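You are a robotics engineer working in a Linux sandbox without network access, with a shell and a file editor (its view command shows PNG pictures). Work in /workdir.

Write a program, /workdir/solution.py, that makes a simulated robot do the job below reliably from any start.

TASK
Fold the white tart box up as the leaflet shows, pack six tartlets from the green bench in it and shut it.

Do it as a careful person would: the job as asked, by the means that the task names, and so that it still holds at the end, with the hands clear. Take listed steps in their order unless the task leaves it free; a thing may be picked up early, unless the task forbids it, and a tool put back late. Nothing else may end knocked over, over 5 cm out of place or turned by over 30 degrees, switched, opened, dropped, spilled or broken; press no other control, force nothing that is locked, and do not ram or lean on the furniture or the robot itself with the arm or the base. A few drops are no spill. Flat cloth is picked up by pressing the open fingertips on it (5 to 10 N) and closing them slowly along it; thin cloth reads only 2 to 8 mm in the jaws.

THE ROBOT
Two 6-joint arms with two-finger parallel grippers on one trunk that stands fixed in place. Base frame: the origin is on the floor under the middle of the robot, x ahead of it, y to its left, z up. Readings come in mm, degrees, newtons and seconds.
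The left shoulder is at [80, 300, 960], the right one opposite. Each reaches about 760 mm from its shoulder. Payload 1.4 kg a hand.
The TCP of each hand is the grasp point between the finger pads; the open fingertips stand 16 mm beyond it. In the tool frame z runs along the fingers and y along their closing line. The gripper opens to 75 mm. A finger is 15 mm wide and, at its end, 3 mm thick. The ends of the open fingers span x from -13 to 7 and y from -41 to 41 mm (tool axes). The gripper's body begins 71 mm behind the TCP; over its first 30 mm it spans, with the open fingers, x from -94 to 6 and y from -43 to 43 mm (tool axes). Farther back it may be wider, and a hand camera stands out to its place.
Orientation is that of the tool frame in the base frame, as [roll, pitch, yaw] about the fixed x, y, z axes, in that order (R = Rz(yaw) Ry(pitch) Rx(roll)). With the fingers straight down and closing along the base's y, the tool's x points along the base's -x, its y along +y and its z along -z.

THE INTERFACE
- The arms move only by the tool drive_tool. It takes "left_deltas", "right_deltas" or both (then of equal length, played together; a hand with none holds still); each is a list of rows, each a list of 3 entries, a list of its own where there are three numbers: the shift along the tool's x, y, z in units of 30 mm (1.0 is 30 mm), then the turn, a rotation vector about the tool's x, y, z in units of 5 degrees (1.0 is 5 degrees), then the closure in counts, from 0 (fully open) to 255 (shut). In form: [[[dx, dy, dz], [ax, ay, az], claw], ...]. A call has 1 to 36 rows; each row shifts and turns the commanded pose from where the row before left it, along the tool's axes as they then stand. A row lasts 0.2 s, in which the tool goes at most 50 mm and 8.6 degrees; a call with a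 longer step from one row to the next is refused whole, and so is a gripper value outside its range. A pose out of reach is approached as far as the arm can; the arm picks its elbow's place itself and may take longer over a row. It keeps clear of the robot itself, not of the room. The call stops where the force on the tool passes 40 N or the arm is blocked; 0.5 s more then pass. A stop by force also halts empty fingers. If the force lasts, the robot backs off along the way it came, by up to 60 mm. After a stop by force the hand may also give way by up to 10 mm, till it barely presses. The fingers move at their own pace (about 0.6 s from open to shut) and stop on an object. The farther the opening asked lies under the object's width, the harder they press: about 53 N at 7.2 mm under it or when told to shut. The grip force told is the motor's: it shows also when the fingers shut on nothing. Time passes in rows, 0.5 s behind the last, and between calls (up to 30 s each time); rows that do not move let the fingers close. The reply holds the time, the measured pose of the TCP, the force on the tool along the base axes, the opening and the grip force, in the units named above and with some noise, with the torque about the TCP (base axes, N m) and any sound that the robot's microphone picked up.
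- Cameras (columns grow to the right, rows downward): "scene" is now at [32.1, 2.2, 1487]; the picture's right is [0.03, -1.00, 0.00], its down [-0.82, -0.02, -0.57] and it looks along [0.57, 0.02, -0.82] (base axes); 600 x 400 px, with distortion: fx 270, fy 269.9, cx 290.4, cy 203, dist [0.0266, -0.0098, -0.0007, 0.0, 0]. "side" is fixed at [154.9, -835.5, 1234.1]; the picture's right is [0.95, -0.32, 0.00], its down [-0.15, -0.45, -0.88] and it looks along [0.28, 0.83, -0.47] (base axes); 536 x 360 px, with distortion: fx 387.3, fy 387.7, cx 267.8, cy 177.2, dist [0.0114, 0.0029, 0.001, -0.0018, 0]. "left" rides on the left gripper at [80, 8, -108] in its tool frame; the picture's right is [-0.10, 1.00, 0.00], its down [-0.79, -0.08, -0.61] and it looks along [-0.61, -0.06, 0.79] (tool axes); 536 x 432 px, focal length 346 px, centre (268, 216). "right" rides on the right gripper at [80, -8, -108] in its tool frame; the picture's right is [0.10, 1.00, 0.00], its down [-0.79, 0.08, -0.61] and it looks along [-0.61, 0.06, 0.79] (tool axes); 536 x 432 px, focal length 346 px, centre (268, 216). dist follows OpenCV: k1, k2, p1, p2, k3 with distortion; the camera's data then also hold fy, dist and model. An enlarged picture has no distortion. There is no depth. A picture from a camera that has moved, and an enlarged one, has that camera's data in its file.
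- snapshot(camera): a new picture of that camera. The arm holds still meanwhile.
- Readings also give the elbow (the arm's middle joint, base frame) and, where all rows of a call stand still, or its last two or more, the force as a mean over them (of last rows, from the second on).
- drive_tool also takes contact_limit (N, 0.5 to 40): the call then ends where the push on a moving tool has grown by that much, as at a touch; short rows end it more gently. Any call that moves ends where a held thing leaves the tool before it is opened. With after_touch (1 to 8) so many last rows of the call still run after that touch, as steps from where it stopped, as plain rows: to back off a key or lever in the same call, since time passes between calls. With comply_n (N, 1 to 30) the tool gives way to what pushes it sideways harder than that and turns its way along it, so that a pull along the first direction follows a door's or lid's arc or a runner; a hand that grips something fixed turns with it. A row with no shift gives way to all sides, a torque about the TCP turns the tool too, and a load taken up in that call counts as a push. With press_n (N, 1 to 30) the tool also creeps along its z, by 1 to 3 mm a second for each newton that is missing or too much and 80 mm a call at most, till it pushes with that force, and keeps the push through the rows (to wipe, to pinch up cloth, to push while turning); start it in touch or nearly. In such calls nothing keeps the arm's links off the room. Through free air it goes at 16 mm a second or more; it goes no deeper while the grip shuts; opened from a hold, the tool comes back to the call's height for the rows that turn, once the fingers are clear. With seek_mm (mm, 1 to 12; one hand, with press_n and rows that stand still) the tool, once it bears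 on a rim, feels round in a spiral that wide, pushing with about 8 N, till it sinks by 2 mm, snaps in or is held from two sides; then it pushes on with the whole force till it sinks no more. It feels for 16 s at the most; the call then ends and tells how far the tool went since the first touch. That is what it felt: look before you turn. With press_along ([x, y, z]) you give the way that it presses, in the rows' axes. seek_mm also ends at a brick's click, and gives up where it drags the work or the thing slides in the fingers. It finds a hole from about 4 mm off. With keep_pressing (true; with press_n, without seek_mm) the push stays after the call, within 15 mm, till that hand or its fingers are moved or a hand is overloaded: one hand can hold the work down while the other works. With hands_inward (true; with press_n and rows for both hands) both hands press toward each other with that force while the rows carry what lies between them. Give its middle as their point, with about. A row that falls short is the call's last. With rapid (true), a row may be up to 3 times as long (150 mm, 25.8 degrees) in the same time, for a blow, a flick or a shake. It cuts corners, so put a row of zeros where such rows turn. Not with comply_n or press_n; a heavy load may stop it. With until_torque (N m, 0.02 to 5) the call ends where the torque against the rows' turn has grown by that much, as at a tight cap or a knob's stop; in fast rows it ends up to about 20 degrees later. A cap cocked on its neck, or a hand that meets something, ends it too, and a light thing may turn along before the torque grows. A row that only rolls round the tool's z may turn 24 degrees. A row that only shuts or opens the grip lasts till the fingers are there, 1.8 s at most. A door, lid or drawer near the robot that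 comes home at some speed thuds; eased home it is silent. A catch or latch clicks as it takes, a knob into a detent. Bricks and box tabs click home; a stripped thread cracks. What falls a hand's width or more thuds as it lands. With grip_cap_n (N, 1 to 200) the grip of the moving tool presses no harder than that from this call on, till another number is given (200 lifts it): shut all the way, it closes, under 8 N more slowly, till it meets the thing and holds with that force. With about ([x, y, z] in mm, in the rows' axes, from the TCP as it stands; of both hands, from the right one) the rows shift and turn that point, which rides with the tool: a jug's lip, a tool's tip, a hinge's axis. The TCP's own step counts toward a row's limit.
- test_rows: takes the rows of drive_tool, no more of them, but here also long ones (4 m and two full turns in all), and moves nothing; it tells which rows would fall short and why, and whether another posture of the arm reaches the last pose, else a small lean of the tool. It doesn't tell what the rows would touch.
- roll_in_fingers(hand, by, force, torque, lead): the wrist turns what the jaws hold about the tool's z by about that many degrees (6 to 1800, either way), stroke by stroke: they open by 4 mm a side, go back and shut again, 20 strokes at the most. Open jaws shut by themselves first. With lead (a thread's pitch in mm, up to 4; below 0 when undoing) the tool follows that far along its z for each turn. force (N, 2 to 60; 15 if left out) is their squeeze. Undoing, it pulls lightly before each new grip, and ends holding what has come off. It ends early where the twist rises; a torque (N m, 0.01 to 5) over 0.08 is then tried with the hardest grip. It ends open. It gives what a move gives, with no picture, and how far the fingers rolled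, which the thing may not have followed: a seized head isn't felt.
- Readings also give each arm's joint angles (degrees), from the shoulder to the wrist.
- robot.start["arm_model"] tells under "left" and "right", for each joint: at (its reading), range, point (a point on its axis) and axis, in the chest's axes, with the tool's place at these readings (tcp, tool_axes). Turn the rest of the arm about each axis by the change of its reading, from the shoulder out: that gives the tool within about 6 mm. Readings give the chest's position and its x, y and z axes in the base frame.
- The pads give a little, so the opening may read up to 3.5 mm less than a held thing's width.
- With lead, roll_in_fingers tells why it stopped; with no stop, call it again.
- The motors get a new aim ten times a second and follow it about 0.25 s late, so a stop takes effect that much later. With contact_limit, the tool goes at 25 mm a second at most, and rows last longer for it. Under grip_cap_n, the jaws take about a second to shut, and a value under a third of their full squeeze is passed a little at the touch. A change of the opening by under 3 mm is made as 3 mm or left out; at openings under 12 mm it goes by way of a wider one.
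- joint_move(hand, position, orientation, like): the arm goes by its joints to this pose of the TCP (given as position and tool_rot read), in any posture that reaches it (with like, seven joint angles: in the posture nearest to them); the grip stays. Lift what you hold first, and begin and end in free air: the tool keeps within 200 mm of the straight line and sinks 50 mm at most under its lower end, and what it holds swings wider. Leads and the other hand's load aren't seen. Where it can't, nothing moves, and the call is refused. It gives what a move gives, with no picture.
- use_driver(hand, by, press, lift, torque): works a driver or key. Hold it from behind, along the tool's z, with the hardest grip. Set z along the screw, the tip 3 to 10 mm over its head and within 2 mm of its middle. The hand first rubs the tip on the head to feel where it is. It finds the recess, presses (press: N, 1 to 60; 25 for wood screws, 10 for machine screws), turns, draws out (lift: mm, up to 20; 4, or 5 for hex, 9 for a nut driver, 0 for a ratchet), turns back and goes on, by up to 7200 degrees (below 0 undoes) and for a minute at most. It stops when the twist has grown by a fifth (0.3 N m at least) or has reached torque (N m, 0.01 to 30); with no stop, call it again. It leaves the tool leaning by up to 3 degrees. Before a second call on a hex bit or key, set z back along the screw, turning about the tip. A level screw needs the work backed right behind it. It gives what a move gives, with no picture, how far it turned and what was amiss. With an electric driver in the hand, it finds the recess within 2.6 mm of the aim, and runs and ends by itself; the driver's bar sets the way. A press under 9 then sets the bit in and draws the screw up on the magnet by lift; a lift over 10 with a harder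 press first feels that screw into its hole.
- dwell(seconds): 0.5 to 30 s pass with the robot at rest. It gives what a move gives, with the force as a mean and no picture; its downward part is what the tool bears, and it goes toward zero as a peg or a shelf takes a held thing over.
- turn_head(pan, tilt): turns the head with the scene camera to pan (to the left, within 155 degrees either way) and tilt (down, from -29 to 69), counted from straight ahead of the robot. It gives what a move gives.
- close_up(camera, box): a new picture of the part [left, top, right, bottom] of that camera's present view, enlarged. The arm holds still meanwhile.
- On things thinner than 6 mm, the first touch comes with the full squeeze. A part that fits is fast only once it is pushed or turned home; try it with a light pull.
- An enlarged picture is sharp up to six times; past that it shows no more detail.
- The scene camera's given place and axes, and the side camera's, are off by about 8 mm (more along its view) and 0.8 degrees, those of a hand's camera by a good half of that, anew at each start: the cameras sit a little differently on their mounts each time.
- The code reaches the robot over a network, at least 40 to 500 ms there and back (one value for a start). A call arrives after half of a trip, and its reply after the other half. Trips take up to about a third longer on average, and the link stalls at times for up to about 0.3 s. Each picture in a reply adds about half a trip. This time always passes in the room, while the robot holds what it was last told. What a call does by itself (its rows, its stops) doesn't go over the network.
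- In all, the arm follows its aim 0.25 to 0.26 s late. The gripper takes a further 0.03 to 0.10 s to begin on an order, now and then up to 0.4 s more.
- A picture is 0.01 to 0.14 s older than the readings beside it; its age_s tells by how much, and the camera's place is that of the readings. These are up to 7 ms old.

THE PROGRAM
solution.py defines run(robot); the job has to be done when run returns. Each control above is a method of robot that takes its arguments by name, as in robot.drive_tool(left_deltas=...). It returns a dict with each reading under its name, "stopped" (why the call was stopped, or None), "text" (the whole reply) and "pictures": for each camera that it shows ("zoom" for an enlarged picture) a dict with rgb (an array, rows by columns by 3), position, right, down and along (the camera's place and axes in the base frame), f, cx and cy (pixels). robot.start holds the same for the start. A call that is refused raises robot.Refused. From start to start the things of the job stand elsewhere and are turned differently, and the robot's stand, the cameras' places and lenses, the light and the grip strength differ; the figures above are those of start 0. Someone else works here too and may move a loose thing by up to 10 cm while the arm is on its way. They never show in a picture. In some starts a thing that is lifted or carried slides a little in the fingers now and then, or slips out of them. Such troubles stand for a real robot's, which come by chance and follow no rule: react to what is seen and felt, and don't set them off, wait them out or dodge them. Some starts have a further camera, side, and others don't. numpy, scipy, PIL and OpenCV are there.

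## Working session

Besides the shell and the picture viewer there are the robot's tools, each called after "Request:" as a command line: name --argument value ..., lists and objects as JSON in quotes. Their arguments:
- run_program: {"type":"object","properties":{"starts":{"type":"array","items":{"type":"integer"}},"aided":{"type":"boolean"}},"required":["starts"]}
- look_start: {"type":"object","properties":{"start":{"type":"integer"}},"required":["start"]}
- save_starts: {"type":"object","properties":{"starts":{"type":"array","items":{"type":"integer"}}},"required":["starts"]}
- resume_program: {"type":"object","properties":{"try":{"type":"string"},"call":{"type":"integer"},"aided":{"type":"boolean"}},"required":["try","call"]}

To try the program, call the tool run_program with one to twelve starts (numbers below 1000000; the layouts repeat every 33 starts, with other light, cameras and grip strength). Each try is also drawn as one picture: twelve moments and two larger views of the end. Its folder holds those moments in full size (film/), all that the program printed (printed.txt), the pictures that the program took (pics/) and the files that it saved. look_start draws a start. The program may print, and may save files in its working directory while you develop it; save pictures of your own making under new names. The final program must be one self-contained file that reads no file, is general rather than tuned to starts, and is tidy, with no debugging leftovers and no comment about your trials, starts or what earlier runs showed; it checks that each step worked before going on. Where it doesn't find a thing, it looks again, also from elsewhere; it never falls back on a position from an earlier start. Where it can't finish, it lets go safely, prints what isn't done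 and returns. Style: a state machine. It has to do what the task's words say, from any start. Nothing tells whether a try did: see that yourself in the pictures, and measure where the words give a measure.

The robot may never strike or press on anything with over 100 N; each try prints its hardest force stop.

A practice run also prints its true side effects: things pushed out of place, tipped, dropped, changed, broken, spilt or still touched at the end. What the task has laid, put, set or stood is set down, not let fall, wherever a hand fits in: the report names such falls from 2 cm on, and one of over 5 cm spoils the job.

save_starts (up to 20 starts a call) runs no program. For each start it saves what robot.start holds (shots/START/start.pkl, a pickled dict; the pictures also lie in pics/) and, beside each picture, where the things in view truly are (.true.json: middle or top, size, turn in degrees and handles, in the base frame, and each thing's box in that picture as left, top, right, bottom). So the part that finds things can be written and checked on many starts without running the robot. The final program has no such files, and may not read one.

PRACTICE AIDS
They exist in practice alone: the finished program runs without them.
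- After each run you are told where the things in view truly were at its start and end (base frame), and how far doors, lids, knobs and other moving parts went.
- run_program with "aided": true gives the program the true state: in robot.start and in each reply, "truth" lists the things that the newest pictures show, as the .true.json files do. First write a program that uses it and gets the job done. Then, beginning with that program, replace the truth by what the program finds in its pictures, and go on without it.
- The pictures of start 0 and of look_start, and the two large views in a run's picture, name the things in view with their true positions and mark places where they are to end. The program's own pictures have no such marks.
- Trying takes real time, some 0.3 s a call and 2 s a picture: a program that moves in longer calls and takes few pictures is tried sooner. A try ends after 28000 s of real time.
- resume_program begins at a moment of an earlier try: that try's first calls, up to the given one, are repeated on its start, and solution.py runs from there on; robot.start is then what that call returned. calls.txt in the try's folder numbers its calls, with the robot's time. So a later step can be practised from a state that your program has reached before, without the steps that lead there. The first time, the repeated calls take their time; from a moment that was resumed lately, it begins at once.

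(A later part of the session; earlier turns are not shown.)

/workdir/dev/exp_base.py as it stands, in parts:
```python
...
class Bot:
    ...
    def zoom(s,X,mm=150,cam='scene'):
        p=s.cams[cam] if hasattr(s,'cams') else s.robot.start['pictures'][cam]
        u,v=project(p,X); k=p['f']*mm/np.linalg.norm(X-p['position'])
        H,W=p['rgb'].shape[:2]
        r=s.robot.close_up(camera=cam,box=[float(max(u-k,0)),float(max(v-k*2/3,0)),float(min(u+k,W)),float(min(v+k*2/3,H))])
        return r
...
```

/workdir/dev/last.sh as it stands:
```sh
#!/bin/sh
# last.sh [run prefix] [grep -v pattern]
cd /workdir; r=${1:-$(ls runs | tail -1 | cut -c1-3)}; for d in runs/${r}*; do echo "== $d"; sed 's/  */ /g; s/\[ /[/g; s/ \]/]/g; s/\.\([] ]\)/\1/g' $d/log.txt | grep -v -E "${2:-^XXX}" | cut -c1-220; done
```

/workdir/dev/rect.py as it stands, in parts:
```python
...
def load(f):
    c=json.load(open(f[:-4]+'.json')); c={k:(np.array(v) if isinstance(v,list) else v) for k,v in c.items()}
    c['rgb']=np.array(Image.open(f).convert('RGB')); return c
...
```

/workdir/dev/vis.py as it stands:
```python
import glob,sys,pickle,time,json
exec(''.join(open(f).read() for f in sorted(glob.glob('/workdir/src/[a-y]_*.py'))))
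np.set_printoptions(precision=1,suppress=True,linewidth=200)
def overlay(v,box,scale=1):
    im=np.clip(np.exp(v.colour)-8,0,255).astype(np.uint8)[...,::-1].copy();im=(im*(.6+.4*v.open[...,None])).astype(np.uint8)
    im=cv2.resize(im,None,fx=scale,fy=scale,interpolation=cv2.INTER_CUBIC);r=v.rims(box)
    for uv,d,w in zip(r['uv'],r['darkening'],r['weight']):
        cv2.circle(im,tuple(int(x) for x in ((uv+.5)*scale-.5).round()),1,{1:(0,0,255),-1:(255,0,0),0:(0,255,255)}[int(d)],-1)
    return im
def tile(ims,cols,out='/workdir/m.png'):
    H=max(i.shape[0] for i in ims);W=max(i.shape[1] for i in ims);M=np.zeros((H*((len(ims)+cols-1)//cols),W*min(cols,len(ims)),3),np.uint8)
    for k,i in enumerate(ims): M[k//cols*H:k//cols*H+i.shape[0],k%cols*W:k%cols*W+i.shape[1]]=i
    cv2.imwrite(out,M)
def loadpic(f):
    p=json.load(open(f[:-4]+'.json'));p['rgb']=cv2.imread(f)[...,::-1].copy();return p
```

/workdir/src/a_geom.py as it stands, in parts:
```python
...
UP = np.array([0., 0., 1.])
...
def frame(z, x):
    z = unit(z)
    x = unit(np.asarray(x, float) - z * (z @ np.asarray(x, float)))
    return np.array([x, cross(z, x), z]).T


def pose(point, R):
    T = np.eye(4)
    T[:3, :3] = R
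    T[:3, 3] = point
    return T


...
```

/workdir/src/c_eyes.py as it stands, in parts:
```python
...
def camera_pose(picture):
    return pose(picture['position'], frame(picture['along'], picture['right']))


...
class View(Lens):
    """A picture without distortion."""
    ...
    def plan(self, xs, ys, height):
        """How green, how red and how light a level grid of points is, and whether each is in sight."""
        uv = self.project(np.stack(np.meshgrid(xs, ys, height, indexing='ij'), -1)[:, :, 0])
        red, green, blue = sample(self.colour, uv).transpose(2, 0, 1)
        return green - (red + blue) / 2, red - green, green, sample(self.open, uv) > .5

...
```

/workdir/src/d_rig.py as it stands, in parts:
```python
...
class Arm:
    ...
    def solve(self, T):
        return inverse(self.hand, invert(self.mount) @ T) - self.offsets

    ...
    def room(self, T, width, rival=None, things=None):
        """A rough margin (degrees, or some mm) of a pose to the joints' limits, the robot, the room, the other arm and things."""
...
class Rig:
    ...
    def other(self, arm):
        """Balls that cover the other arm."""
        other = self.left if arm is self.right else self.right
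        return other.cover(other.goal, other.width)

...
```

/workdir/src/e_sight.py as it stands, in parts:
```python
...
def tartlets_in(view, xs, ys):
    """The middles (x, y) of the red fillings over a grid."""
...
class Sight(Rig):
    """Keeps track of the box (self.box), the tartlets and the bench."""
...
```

Request:
run_program --starts '[0,6,10,16]' --aided true

```text
start 0: the program ran to its end; ended at 69 s after 42 calls; force stops 0; side effects: none; picture: runs/083_start0/film.png
truly, at the start (base frame, mm): white tart box middle [441.0, -94.0, 751.0], turned 165.0 degrees; tartlet middle [388.0, 171.0, 760.0], turned -89.0 degrees; white tart box inside top [441.0, -96.0, 753.0], turned 165.0 degrees; tartlet middle [389.0, 295.0, 760.0], turned -41.0 degrees; tartlet middle [580.0, 150.0, 760.0], turned 87.0 degrees; tartlet middle [463.0, 152.0, 760.0], turned -25.0 degrees; tartlet middle [619.0, 256.0, 760.0], turned 123.0 degrees; tartlet middle [482.0, 294.0, 760.0], turned 22.0 degrees; white tart box right side middle [317.0, -60.0, 751.0], turned to 0.0 degrees (shut 90.0, open 0.0); white tart box right back ear middle [290.0, -160.0, 751.0], turned to 0.0 degrees (shut 90.0, open 0.0); white tart box right front ear middle [345.0, 41.0, 751.0], turned to -0.0 degrees (shut 90.0, open 0.0); white tart box back wall middle [414.0, -194.0, 751.0], turned to -0.0 degrees (shut 90.0, open 0.0); white tart box right lid wing middle [273.0, -261.0, 751.0], turned to 0.0 degrees (shut 90.0, open 0.0); white tart box front wall middle [468.0, 6.0, 751.0], turned to -0.0 degrees (shut 90.0, open 0.0); white tart box wall top middle [476.0, 33.0, 751.0], turned to -0.0 degrees (shut 90.0, open 0.0); white tart box inner wall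 middle [483.0, 59.0, 751.0], turned to -0.0 degrees (shut 90.0, open 0.0)
truly, at the end (base frame, mm): white tart box middle [441.0, -94.0, 751.0], turned 165.0 degrees; tartlet middle [388.0, 171.0, 760.0], turned -89.0 degrees; white tart box inside top [441.0, -96.0, 753.0], turned 165.0 degrees; tartlet middle [389.0, 295.0, 760.0], turned -41.0 degrees; tartlet middle [580.0, 150.0, 760.0], turned 87.0 degrees; tartlet middle [463.0, 152.0, 760.0], turned -25.0 degrees; tartlet middle [619.0, 256.0, 760.0], turned 123.0 degrees; tartlet middle [482.0, 294.0, 760.0], turned 22.0 degrees; white tart box left side middle [565.0, -128.0, 751.0], turned to 0.0 degrees (shut 90.0, open 0.0); white tart box left front ear middle [593.0, -27.0, 751.0], turned to -0.0 degrees (shut 90.0, open 0.0); tart box leaflet middle [749.0, -90.0, 883.0], turned -90.0 degrees; white tart box left back ear middle [538.0, -227.0, 751.0], turned to 0.0 degrees (shut 90.0, open 0.0); white tart box front wall middle [468.0, 6.0, 751.0], turned to -0.0 degrees (shut 90.0, open 0.0); white tart box wall top middle [476.0, 33.0, 751.0], turned to -0.0 degrees (shut 90.0, open 0.0); white tart box back wall middle [414.0, -194.0, 751.0], turned to -0.0 degrees (shut 90.0, open 0.0); white tart box inner wall middle [483.0, 59.0, 751.0], turned to -0.0 degrees (shut 90.0, open 0.0)
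truly, parts that move: white tart box right side turns from 90 (shut) to 0 (open) degrees: 0 at the start, 0 to 0 on the way, 0 at the end; white tart box right back ear turns from 90 (shut) to 0 (open) degrees: 0 at the start, 0 to 0 on the way, 0 at the end; white tart box right front ear turns from 90 (shut) to 0 (open) degrees: -0 at the start, -0 to -0 on the way, -0 at the end; white tart box back wall turns from 90 (shut) to 0 (open) degrees: -0 at the start, -0 to -0 on the way, -0 at the end; white tart box right lid wing turns from 90 (shut) to 0 (open) degrees: 0 at the start, 0 to 0 on the way, 0 at the end; white tart box front wall turns from 90 (shut) to 0 (open) degrees: -0 at the start, -0 to -0 on the way, -0 at the end; white tart box wall top turns from 90 (shut) to 0 (open) degrees: -0 at the start, -0 to -0 on the way, -0 at the end; white tart box inner wall turns from 90 (shut) to 0 (open) degrees: -0 at the start, -0 to -0 on the way, -0 at the end

start 6: the program ran to its end; ended at 129 s after 81 calls; force stops 0; side effects: none; picture: runs/083_start6/film.png
truly, at the start (base frame, mm): white tart box middle [472.0, -89.0, 751.0], turned -171.0 degrees; tartlet middle [462.0, 275.0, 760.0], turned 12.0 degrees; white tart box inside top [472.0, -91.0, 753.0], turned -171.0 degrees; tartlet middle [560.0, 267.0, 760.0], turned 112.0 degrees; tartlet middle [615.0, 168.0, 760.0], turned 75.0 degrees; tartlet middle [357.0, 287.0, 760.0], turned -39.0 degrees; tartlet middle [474.0, 149.0, 760.0], turned -3.0 degrees; tartlet middle [373.0, 141.0, 760.0], turned -82.0 degrees; white tart box right front ear middle [328.0, -6.0, 751.0], turned to -0.0 degrees (shut 90.0, open 0.0); white tart box right side middle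 [345.0, -110.0, 751.0], turned to 0.0 degrees (shut 90.0, open 0.0); white tart box right back ear middle [362.0, -212.0, 751.0], turned to 0.0 degrees (shut 90.0, open 0.0); white tart box front wall middle [455.0, 13.0, 751.0], turned to -0.0 degrees (shut 90.0, open 0.0); white tart box wall top middle [451.0, 41.0, 751.0], turned to -0.0 degrees (shut 90.0, open 0.0); white tart box inner wall middle [447.0, 68.0, 751.0], turned to -0.0 degrees (shut 90.0, open 0.0); white tart box back wall middle [489.0, -192.0, 751.0], turned to -0.0 degrees (shut 90.0, open 0.0); white tart box right lid wing middle [388.0, -311.0, 751.0], turned to 0.0 degrees (shut 90.0, open 0.0)
truly, at the end (base frame, mm): white tart box middle [472.0, -89.0, 751.0], turned -171.0 degrees; tartlet middle [462.0, 275.0, 760.0], turned 12.0 degrees; white tart box inside top [472.0, -91.0, 753.0], turned -171.0 degrees; tartlet middle [560.0, 267.0, 760.0], turned 112.0 degrees; tartlet middle [615.0, 168.0, 760.0], turned 75.0 degrees; tartlet middle [357.0, 287.0, 760.0], turned -39.0 degrees; tartlet middle [474.0, 149.0, 760.0], turned -3.0 degrees; tartlet middle [373.0, 141.0, 760.0], turned -82.0 degrees; forked post middle [370.0, -680.0, 793.0], turned -90.0 degrees; white tart box right lid wing middle [388.0, -311.0, 751.0], turned to 0.0 degrees (shut 90.0, open 0.0); forked post middle [370.0, -750.0, 793.0], turned -90.0 degrees; apple ring middle [473.0, -656.0, 760.0], turned -90.0 degrees; white tart box lid flap middle [519.0, -382.0, 751.0], turned to 0.0 degrees (shut 90.0, open 0.0); white tart box right back ear middle [362.0, -212.0, 751.0], turned to 0.0 degrees (shut 90.0, open 0.0); white tart box lid middle [504.0, -289.0, 751.0], turned to 0.0 degrees (shut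 90.0, open 0.0); apple ring middle [473.0, -744.0, 760.0], turned -90.0 degrees
truly, parts that move: white tart box right front ear turns from 90 (shut) to 0 (open) degrees: -0 at the start, -0 to -0 on the way, -0 at the end; white tart box right side turns from 90 (shut) to 0 (open) degrees: 0 at the start, 0 to 0 on the way, 0 at the end; white tart box right back ear turns from 90 (shut) to 0 (open) degrees: 0 at the start, 0 to 0 on the way, 0 at the end; white tart box front wall turns from 90 (shut) to 0 (open) degrees: -0 at the start, -0 to -0 on the way, -0 at the end; white tart box wall top turns from 90 (shut) to 0 (open) degrees: -0 at the start, -0 to -0 on the way, -0 at the end; white tart box inner wall turns from 90 (shut) to 0 (open) degrees: -0 at the start, -0 to -0 on the way, -0 at the end; white tart box back wall turns from 90 (shut) to 0 (open) degrees: -0 at the start, -0 to -0 on the way, -0 at the end; white tart box right lid wing turns from 90 (shut) to 0 (open) degrees: 0 at the start, 0 to 0 on the way, 0 at the end

start 10: the program ran to its end; ended at 140 s after 81 calls; force stops 0; side effects: none; picture: runs/083_start10/film.png
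truly, at the start (base frame, mm): white tart box middle [375.0, -112.0, 751.0], turned -169.0 degrees; tartlet middle [541.0, 260.0, 760.0], turned 131.0 degrees; white tart box inside top [376.0, -114.0, 753.0], turned -169.0 degrees; tartlet middle [318.0, 173.0, 760.0], turned -93.0 degrees; tartlet middle [553.0, 175.0, 760.0], turned 94.0 degrees; tartlet middle [387.0, 250.0, 760.0], turned 16.0 degrees; tartlet middle [390.0, 175.0, 760.0], turned -10.0 degrees; tartlet middle [304.0, 290.0, 760.0], turned -63.0 degrees; white tart box right front ear middle [230.0, -33.0, 751.0], turned to -0.0 degrees (shut 90.0, open 0.0); white tart box front wall middle [356.0, -10.0, 751.0], turned to -0.0 degrees (shut 90.0, open 0.0); white tart box wall top middle [351.0, 17.0, 751.0], turned to -0.0 degrees (shut 90.0, open 0.0); white tart box inner wall middle [346.0, 44.0, 751.0], turned to -0.0 degrees (shut 90.0, open 0.0); white tart box right side middle [249.0, -136.0, 751.0], turned to 0.0 degrees (shut 90.0, open 0.0); white tart box left front ear middle [482.0, 15.0, 751.0], turned to -0.0 degrees (shut 90.0, open 0.0); white tart box right back ear middle [269.0, -237.0, 751.0], turned to 0.0 degrees (shut 90.0, open 0.0); white tart box back wall middle [395.0, -214.0, 751.0], turned to -0.0 degrees (shut 90.0, open 0.0)
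truly, at the end (base frame, mm): white tart box middle [375.0, -112.0, 751.0], turned -169.0 degrees; tartlet middle [541.0, 260.0, 760.0], turned 131.0 degrees; white tart box inside top [376.0, -114.0, 753.0], turned -169.0 degrees; tartlet middle [318.0, 173.0, 760.0], turned -93.0 degrees; tartlet middle [553.0, 175.0, 760.0], turned 94.0 degrees; tartlet middle [387.0, 250.0, 760.0], turned 16.0 degrees; tartlet middle [390.0, 175.0, 760.0], turned -10.0 degrees; tartlet middle [304.0, 290.0, 760.0], turned -63.0 degrees; forked post middle [270.0, -680.0, 793.0], turned -90.0 degrees; white tart box right lid wing middle [298.0, -336.0, 751.0], turned to 0.0 degrees (shut 90.0, open 0.0); white tart box lid flap middle [431.0, -403.0, 751.0], turned to 0.0 degrees (shut 90.0, open 0.0); apple ring middle [373.0, -656.0, 760.0], turned -90.0 degrees; forked post middle [270.0, -750.0, 793.0], turned -90.0 degrees; white tart box lid middle [413.0, -311.0, 751.0], turned to 0.0 degrees (shut 90.0, open 0.0); white tart box right back ear middle [269.0, -237.0, 751.0], turned to 0.0 degrees (shut 90.0, open 0.0); apple ring middle [462.0, -656.0, 760.0], turned -90.0 degrees
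truly, parts that move: white tart box right front ear turns from 90 (shut) to 0 (open) degrees: -0 at the start, -0 to -0 on the way, -0 at the end; white tart box front wall turns from 90 (shut) to 0 (open) degrees: -0 at the start, -0 to -0 on the way, -0 at the end; white tart box wall top turns from 90 (shut) to 0 (open) degrees: -0 at the start, -0 to -0 on the way, -0 at the end; white tart box inner wall turns from 90 (shut) to 0 (open) degrees: -0 at the start, -0 to -0 on the way, -0 at the end; white tart box right side turns from 90 (shut) to 0 (open) degrees: 0 at the start, 0 to 0 on the way, 0 at the end; white tart box left front ear turns from 90 (shut) to 0 (open) degrees: -0 at the start, -0 to -0 on the way, -0 at the end; white tart box right back ear turns from 90 (shut) to 0 (open) degrees: 0 at the start, 0 to 0 on the way, 0 at the end; white tart box back wall turns from 90 (shut) to 0 (open) degrees: -0 at the start, -0 to -0 on the way, -0 at the end

start 16: the program ran to its end; ended at 0 s after 0 calls; force stops 0; side effects: none; picture: runs/083_start16/film.png
truly, at the start (base frame, mm): white tart box middle [370.0, -342.0, 751.0], turned -171.0 degrees; tartlet middle [453.0, 23.0, 760.0], turned 70.0 degrees; white tart box inside top [370.0, -344.0, 753.0], turned -171.0 degrees; tartlet middle [375.0, 26.0, 760.0], turned 2.0 degrees; tartlet middle [467.0, 132.0, 760.0], turned 115.0 degrees; tartlet middle [268.0, 24.0, 760.0], turned -18.0 degrees; tartlet middle [434.0, -89.0, 760.0], turned -74.0 degrees; tartlet middle [289.0, 128.0, 760.0], turned 36.0 degrees; white tart box wall top middle [350.0, -212.0, 751.0], turned to -0.0 degrees (shut 90.0, open 0.0); white tart box front wall middle [354.0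, -239.0, 751.0], turned to -0.0 degrees (shut 90.0, open 0.0); white tart box inner wall middle [346.0, -185.0, 751.0], turned to -0.0 degrees (shut 90.0, open 0.0); white tart box right front ear middle [227.0, -258.0, 751.0], turned to -0.0 degrees (shut 90.0, open 0.0); white tart box right side middle [243.0, -362.0, 751.0], turned to 0.0 degrees (shut 90.0, open 0.0); white tart box left front ear middle [481.0, -218.0, 751.0], turned to -0.0 degrees (shut 90.0, open 0.0); white tart box left side middle [497.0, -322.0, 751.0], turned to 0.0 degrees (shut 90.0, open 0.0); white tart box back wall middle [386.0, -444.0, 751.0], turned to -0.0 degrees (shut 90.0, open 0.0)
truly, at the end (base frame, mm): white tart box middle [370.0, -342.0, 751.0], turned -171.0 degrees; tartlet middle [453.0, 23.0, 760.0], turned 70.0 degrees; white tart box inside top [370.0, -344.0, 753.0], turned -171.0 degrees; tartlet middle [375.0, 26.0, 760.0], turned 2.0 degrees; tartlet middle [467.0, 132.0, 760.0], turned 115.0 degrees; tartlet middle [268.0, 24.0, 760.0], turned -18.0 degrees; tartlet middle [434.0, -89.0, 760.0], turned -74.0 degrees; tartlet middle [289.0, 128.0, 760.0], turned 36.0 degrees; white tart box wall top middle [350.0, -212.0, 751.0], turned to -0.0 degrees (shut 90.0, open 0.0); white tart box front wall middle [354.0, -239.0, 751.0], turned to -0.0 degrees (shut 90.0, open 0.0); white tart box inner wall middle [346.0, -185.0, 751.0], turned to -0.0 degrees (shut 90.0, open 0.0); white tart box right front ear middle [227.0, -258.0, 751.0], turned to -0.0 degrees (shut 90.0, open 0.0); white tart box right side middle [243.0, -362.0, 751.0], turned to 0.0 degrees (shut 90.0, open 0.0); white tart box left front ear middle [481.0, -218.0, 751.0], turned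 to -0.0 degrees (shut 90.0, open 0.0); white tart box left side middle [497.0, -322.0, 751.0], turned to 0.0 degrees (shut 90.0, open 0.0); white tart box back wall middle [386.0, -444.0, 751.0], turned to -0.0 degrees (shut 90.0, open 0.0)
truly, parts that move: white tart box wall top turns from 90 (shut) to 0 (open) degrees: -0 at the start, -0 to -0 on the way, -0 at the end; white tart box front wall turns from 90 (shut) to 0 (open) degrees: -0 at the start, -0 to -0 on the way, -0 at the end; white tart box inner wall turns from 90 (shut) to 0 (open) degrees: -0 at the start, -0 to -0 on the way, -0 at the end; white tart box right front ear turns from 90 (shut) to 0 (open) degrees: -0 at the start, -0 to -0 on the way, -0 at the end; white tart box right side turns from 90 (shut) to 0 (open) degrees: 0 at the start, 0 to 0 on the way, 0 at the end; white tart box left front ear turns from 90 (shut) to 0 (open) degrees: -0 at the start, -0 to -0 on the way, -0 at the end; white tart box left side turns from 90 (shut) to 0 (open) degrees: 0 at the start, 0 to 0 on the way, 0 at the end; white tart box back wall turns from 90 (shut) to 0 (open) degrees: -0 at the start, -0 to -0 on the way, -0 at the end
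```

```bash
cd /workdir; ls runs | tail -4; for r in $(ls runs | tail -4); do dev/last.sh $r view; grep view runs/$r/log.txt | awk '{printf "%s ", $NF}'; echo; done
```

```text
083_start0
083_start10
083_start16
083_start6
== runs/083_start0
blank [440 -96] 165.0 [2.8 -2.4 -6.7 0.2 -0.1 -0.9] 46.9
@10 found t=9/7
 !! right hand out of reach, approached as far as the arm can: row 3 (row 3: the arm would meet the robot's body; short by 4.0 mm and 5.0 degrees)
FAILED Setback('there is no clear way for the hand') ['park:821', 'reach:815', 'travel:737']
41.3 41.6 39.2 40.1 41.6 40.6 41.4 39.9 40.0 39.3 
== runs/083_start10
blank [384 -104] -168.0 [-0.5 0.4 -2.7 0.4 -0.2 -1] 46.2
@10 found t=9/7
@81 calibrated t=135/95
G [-9.9 3.5 0 0 0 0.1] scene [2.4 9.6 -11.3 -0.3 0.3 -0.3]
L [-0.1 0.4 0.4 4.4 0.4 1.9 5.7 1.3 -2.8 0.6 0.1 0 -0.5 -0.3 4.8 0.1 0.2 0.1]
R [0.3 -0.5 0.7 2 -0.1 1.5 1.9 -0.3 -4.8 -0.2 0.6 0.1 5.2 -1 -1.2 0.1 -0.2 -0.3]
res [0.6 1.4 2.1 1.2 2.7 1.8 2.6 1.5 1.3 1.9 2.3 1.7 1.9 1.7 1.9 2.4 1.4 2.5 2.8 1.4 2.1 1.9 0.8]
FAILED ValueError('XA must be a 2-dimensional array.') []
42.6 43.3 42.3 42.5 43.1 42.6 42.4 42.1 42.8 43.9 41.1 42.0 41.3 42.8 42.5 41.8 42.4 41.7 43.4 40.1 42.1 43.4 
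== runs/083_start16
FAILED Setback('there is no clear way for the hand') ['park:821', 'reach:815', 'travel:737']

== runs/083_start6
blank [452 -80] -174.0 [6.7 -5.5 -14.5 1 0.2 2.5] 48.0
@10 found t=8/7
@81 calibrated t=125/87
G [-11.2 -2.8 0 0 0 -0.6] scene [-5.3 -5.4 -10.5 0.3 0.7 -0.4]
L [0.7 0.2 0 1.1 1.2 -1.9 -4.1 -3.4 -3.6 0.1 0.5 -0.2 -4.4 -1.7 -5.6 -0 0.2 0.4]
R [-0.5 0 0.8 3.6 -0.8 0.6 2.3 -0.1 -4.5 -0.3 0.1 -0.1 -0.1 -0.5 4.1 -0 -0 0]
res [0.7 1.3 1.4 1.9 1.4 1.1 2 1.8 1.7 1.6 2.2 2.6 1.7 2.4 2.1 1.4 1.8 2 2.5 2.9 0.5 2]
FAILED ValueError('XA must be a 2-dimensional array.') []
9.4 43.3 42.9 42.1 43.8 43.8 42.8 44.3 44.2 44.7 42.8 42.0 43.3 42.9 42.4 41.9 43.7 41.1 39.9 44.2 42.1 41.9 
```

```bash
cd /workdir; grep -n "" runs/083_start0/calls.txt | tail -12 | cut -c1-200; cat > dev/t.py <<'E'
from vis import *
class F: start=pickle.load(open('/workdir/shots/16/start.pkl','rb'))
s=Sight(F);print(s.right.joints,s.right.room(s.right.aim,75,s.other(s.right)),s.right.solve(pose([250,-480,1020],frame(-UP,[-1,.5,0]))))
ims=[]
for n in (6,10):
    fs=sorted(glob.glob(f'/workdir/runs/083_start{n}/pics/*zoom.png'))
    p=loadpic(fs[-1]);v=View(p,camera_pose(p));xs,ys=np.arange(250,800,1.5),np.arange(-350,400,1.5);g,r,l,seen=v.plan(xs,ys,769)
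    print(np.median(r[seen]),np.percentile(r[seen],[99,99.5,99.9]),tartlets_in(v,xs,ys))
    ims+=[p['rgb'][...,::-1],cv2.cvtColor(np.clip((r-np.median(r[seen]))*150,0,255).astype(np.uint8)[::-1,::-1],cv2.COLOR_GRAY2BGR),cv2.cvtColor(pickle.load(open(f'/workdir/runs/083_start{n}/marks.pkl','rb')) and (pickle.loads(__import__('zlib').decompress(pickle.load(open(f'/workdir/runs/083_start{n}/marks.pkl','rb'))[81][1]))['bench']*255).astype(np.uint8)[::-1,::-1],cv2.COLOR_GRAY2BGR)]
tile(ims,3)
E
cd dev; python3 t.py
```

```text
31:31 54.4 s drive_tool
32:32 55.6 s dwell
33:33 55.8 s snapshot
34:34 58.5 s drive_tool
35:35 59.8 s dwell
36:36 59.9 s snapshot
37:37 63.4 s drive_tool
38:38 64.7 s dwell
39:39 64.9 s snapshot
40:40 67.3 s drive_tool
41:41 68.6 s dwell
42:42 68.8 s snapshot
[12.   7.9 90.1 81.8 89.4 11.4] 6.209835272262723 [-41.    7.6  87.4  85.1  90.  -14.5]
0.10963535 [0.7 0.9 1.1] [array([342.8, 285.4])]
-0.08238816 [0.5 0.7 0.9] []
```

View /workdir/m.png

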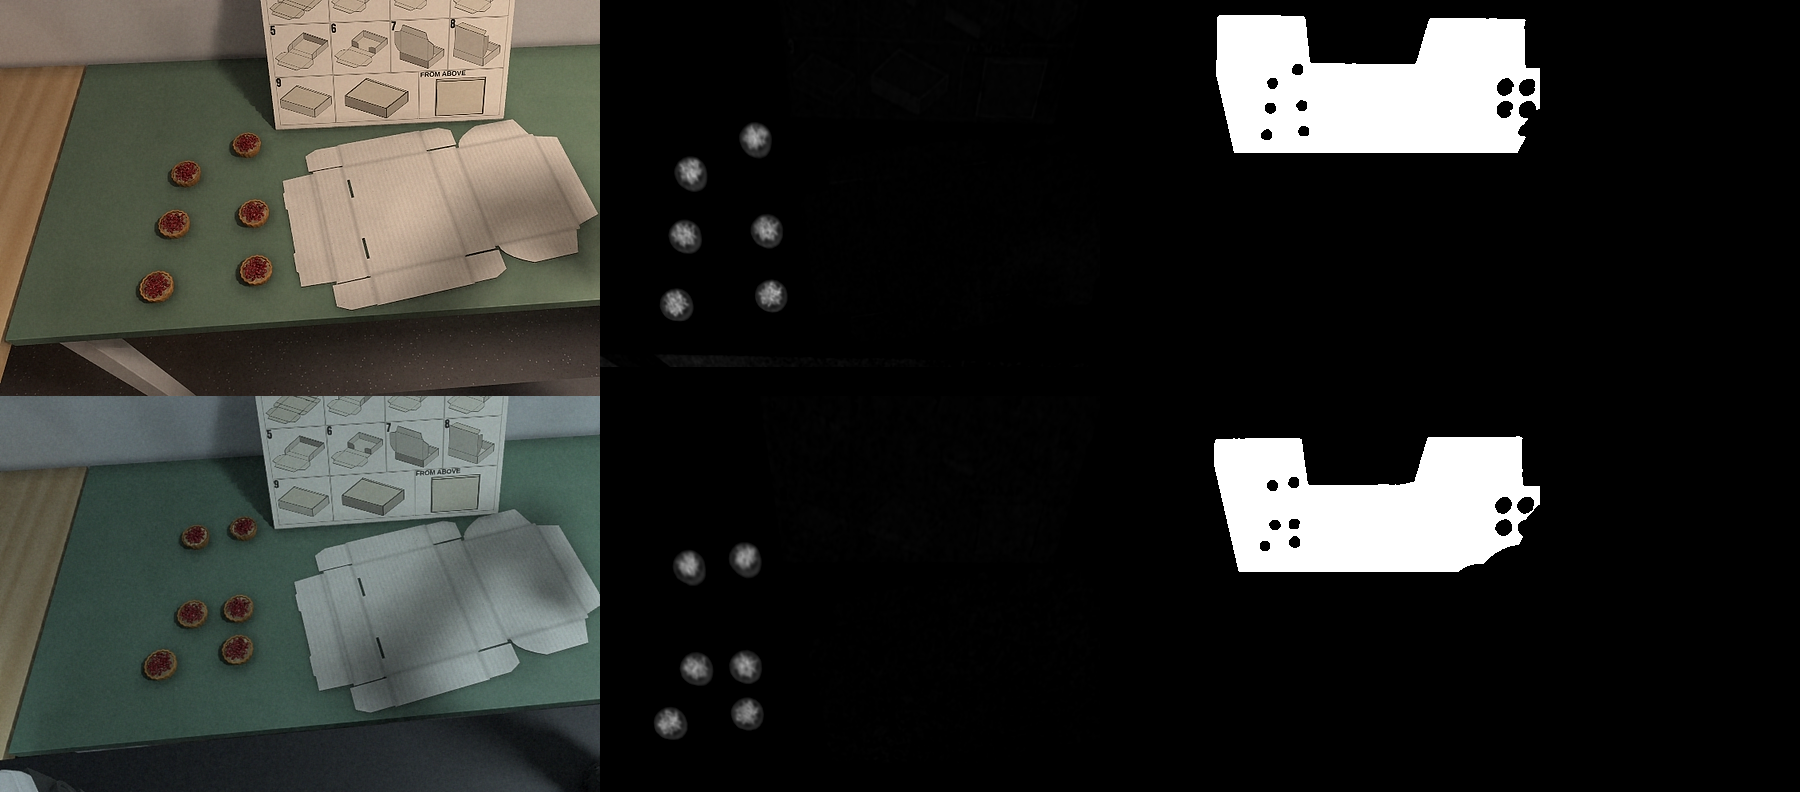

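```bash
cd /workdir; ls; wc -l src/* src_hold/* dev/*
```

```text
__pycache__
dev
m.png
m2.png
pics
runs
shots
solution.py
src
src_hold
src_old
start0
    155 src/a_geom.py
    104 src/b_box.py
    192 src/c_eyes.py
    288 src/d_rig.py
    268 src/e_sight.py
    360 src_hold/f_skills.py
    112 src_hold/g_back.py
     64 src_hold/h_shut.py
     18 dev/ba.py
     69 dev/boxm.py
     48 dev/cal.py
     38 dev/cal2.py
     13 dev/dry.py
     24 dev/e1.py
     28 dev/e2.py
     24 dev/e3.py
     20 dev/e4.py
     97 dev/e5.py
    134 dev/e6.py
    143 dev/exp_base.py
     70 dev/fitflat.py
   2173 dev/fits.pkl
     21 dev/gapfit.py
     22 dev/gapfit2.py
     17 dev/kin.py
     73 dev/lab.py
      3 dev/last.sh
    129 dev/lib.py
      9 dev/mk.sh
      6 dev/mkr.py
     14 dev/mont.py
      5 dev/off.py
    725 dev/rect.npy
     35 dev/rect.py
     10 dev/t.py
     15 dev/vis.py
      7 dev/x.py
     22 dev/x0.py
   5555 total
```

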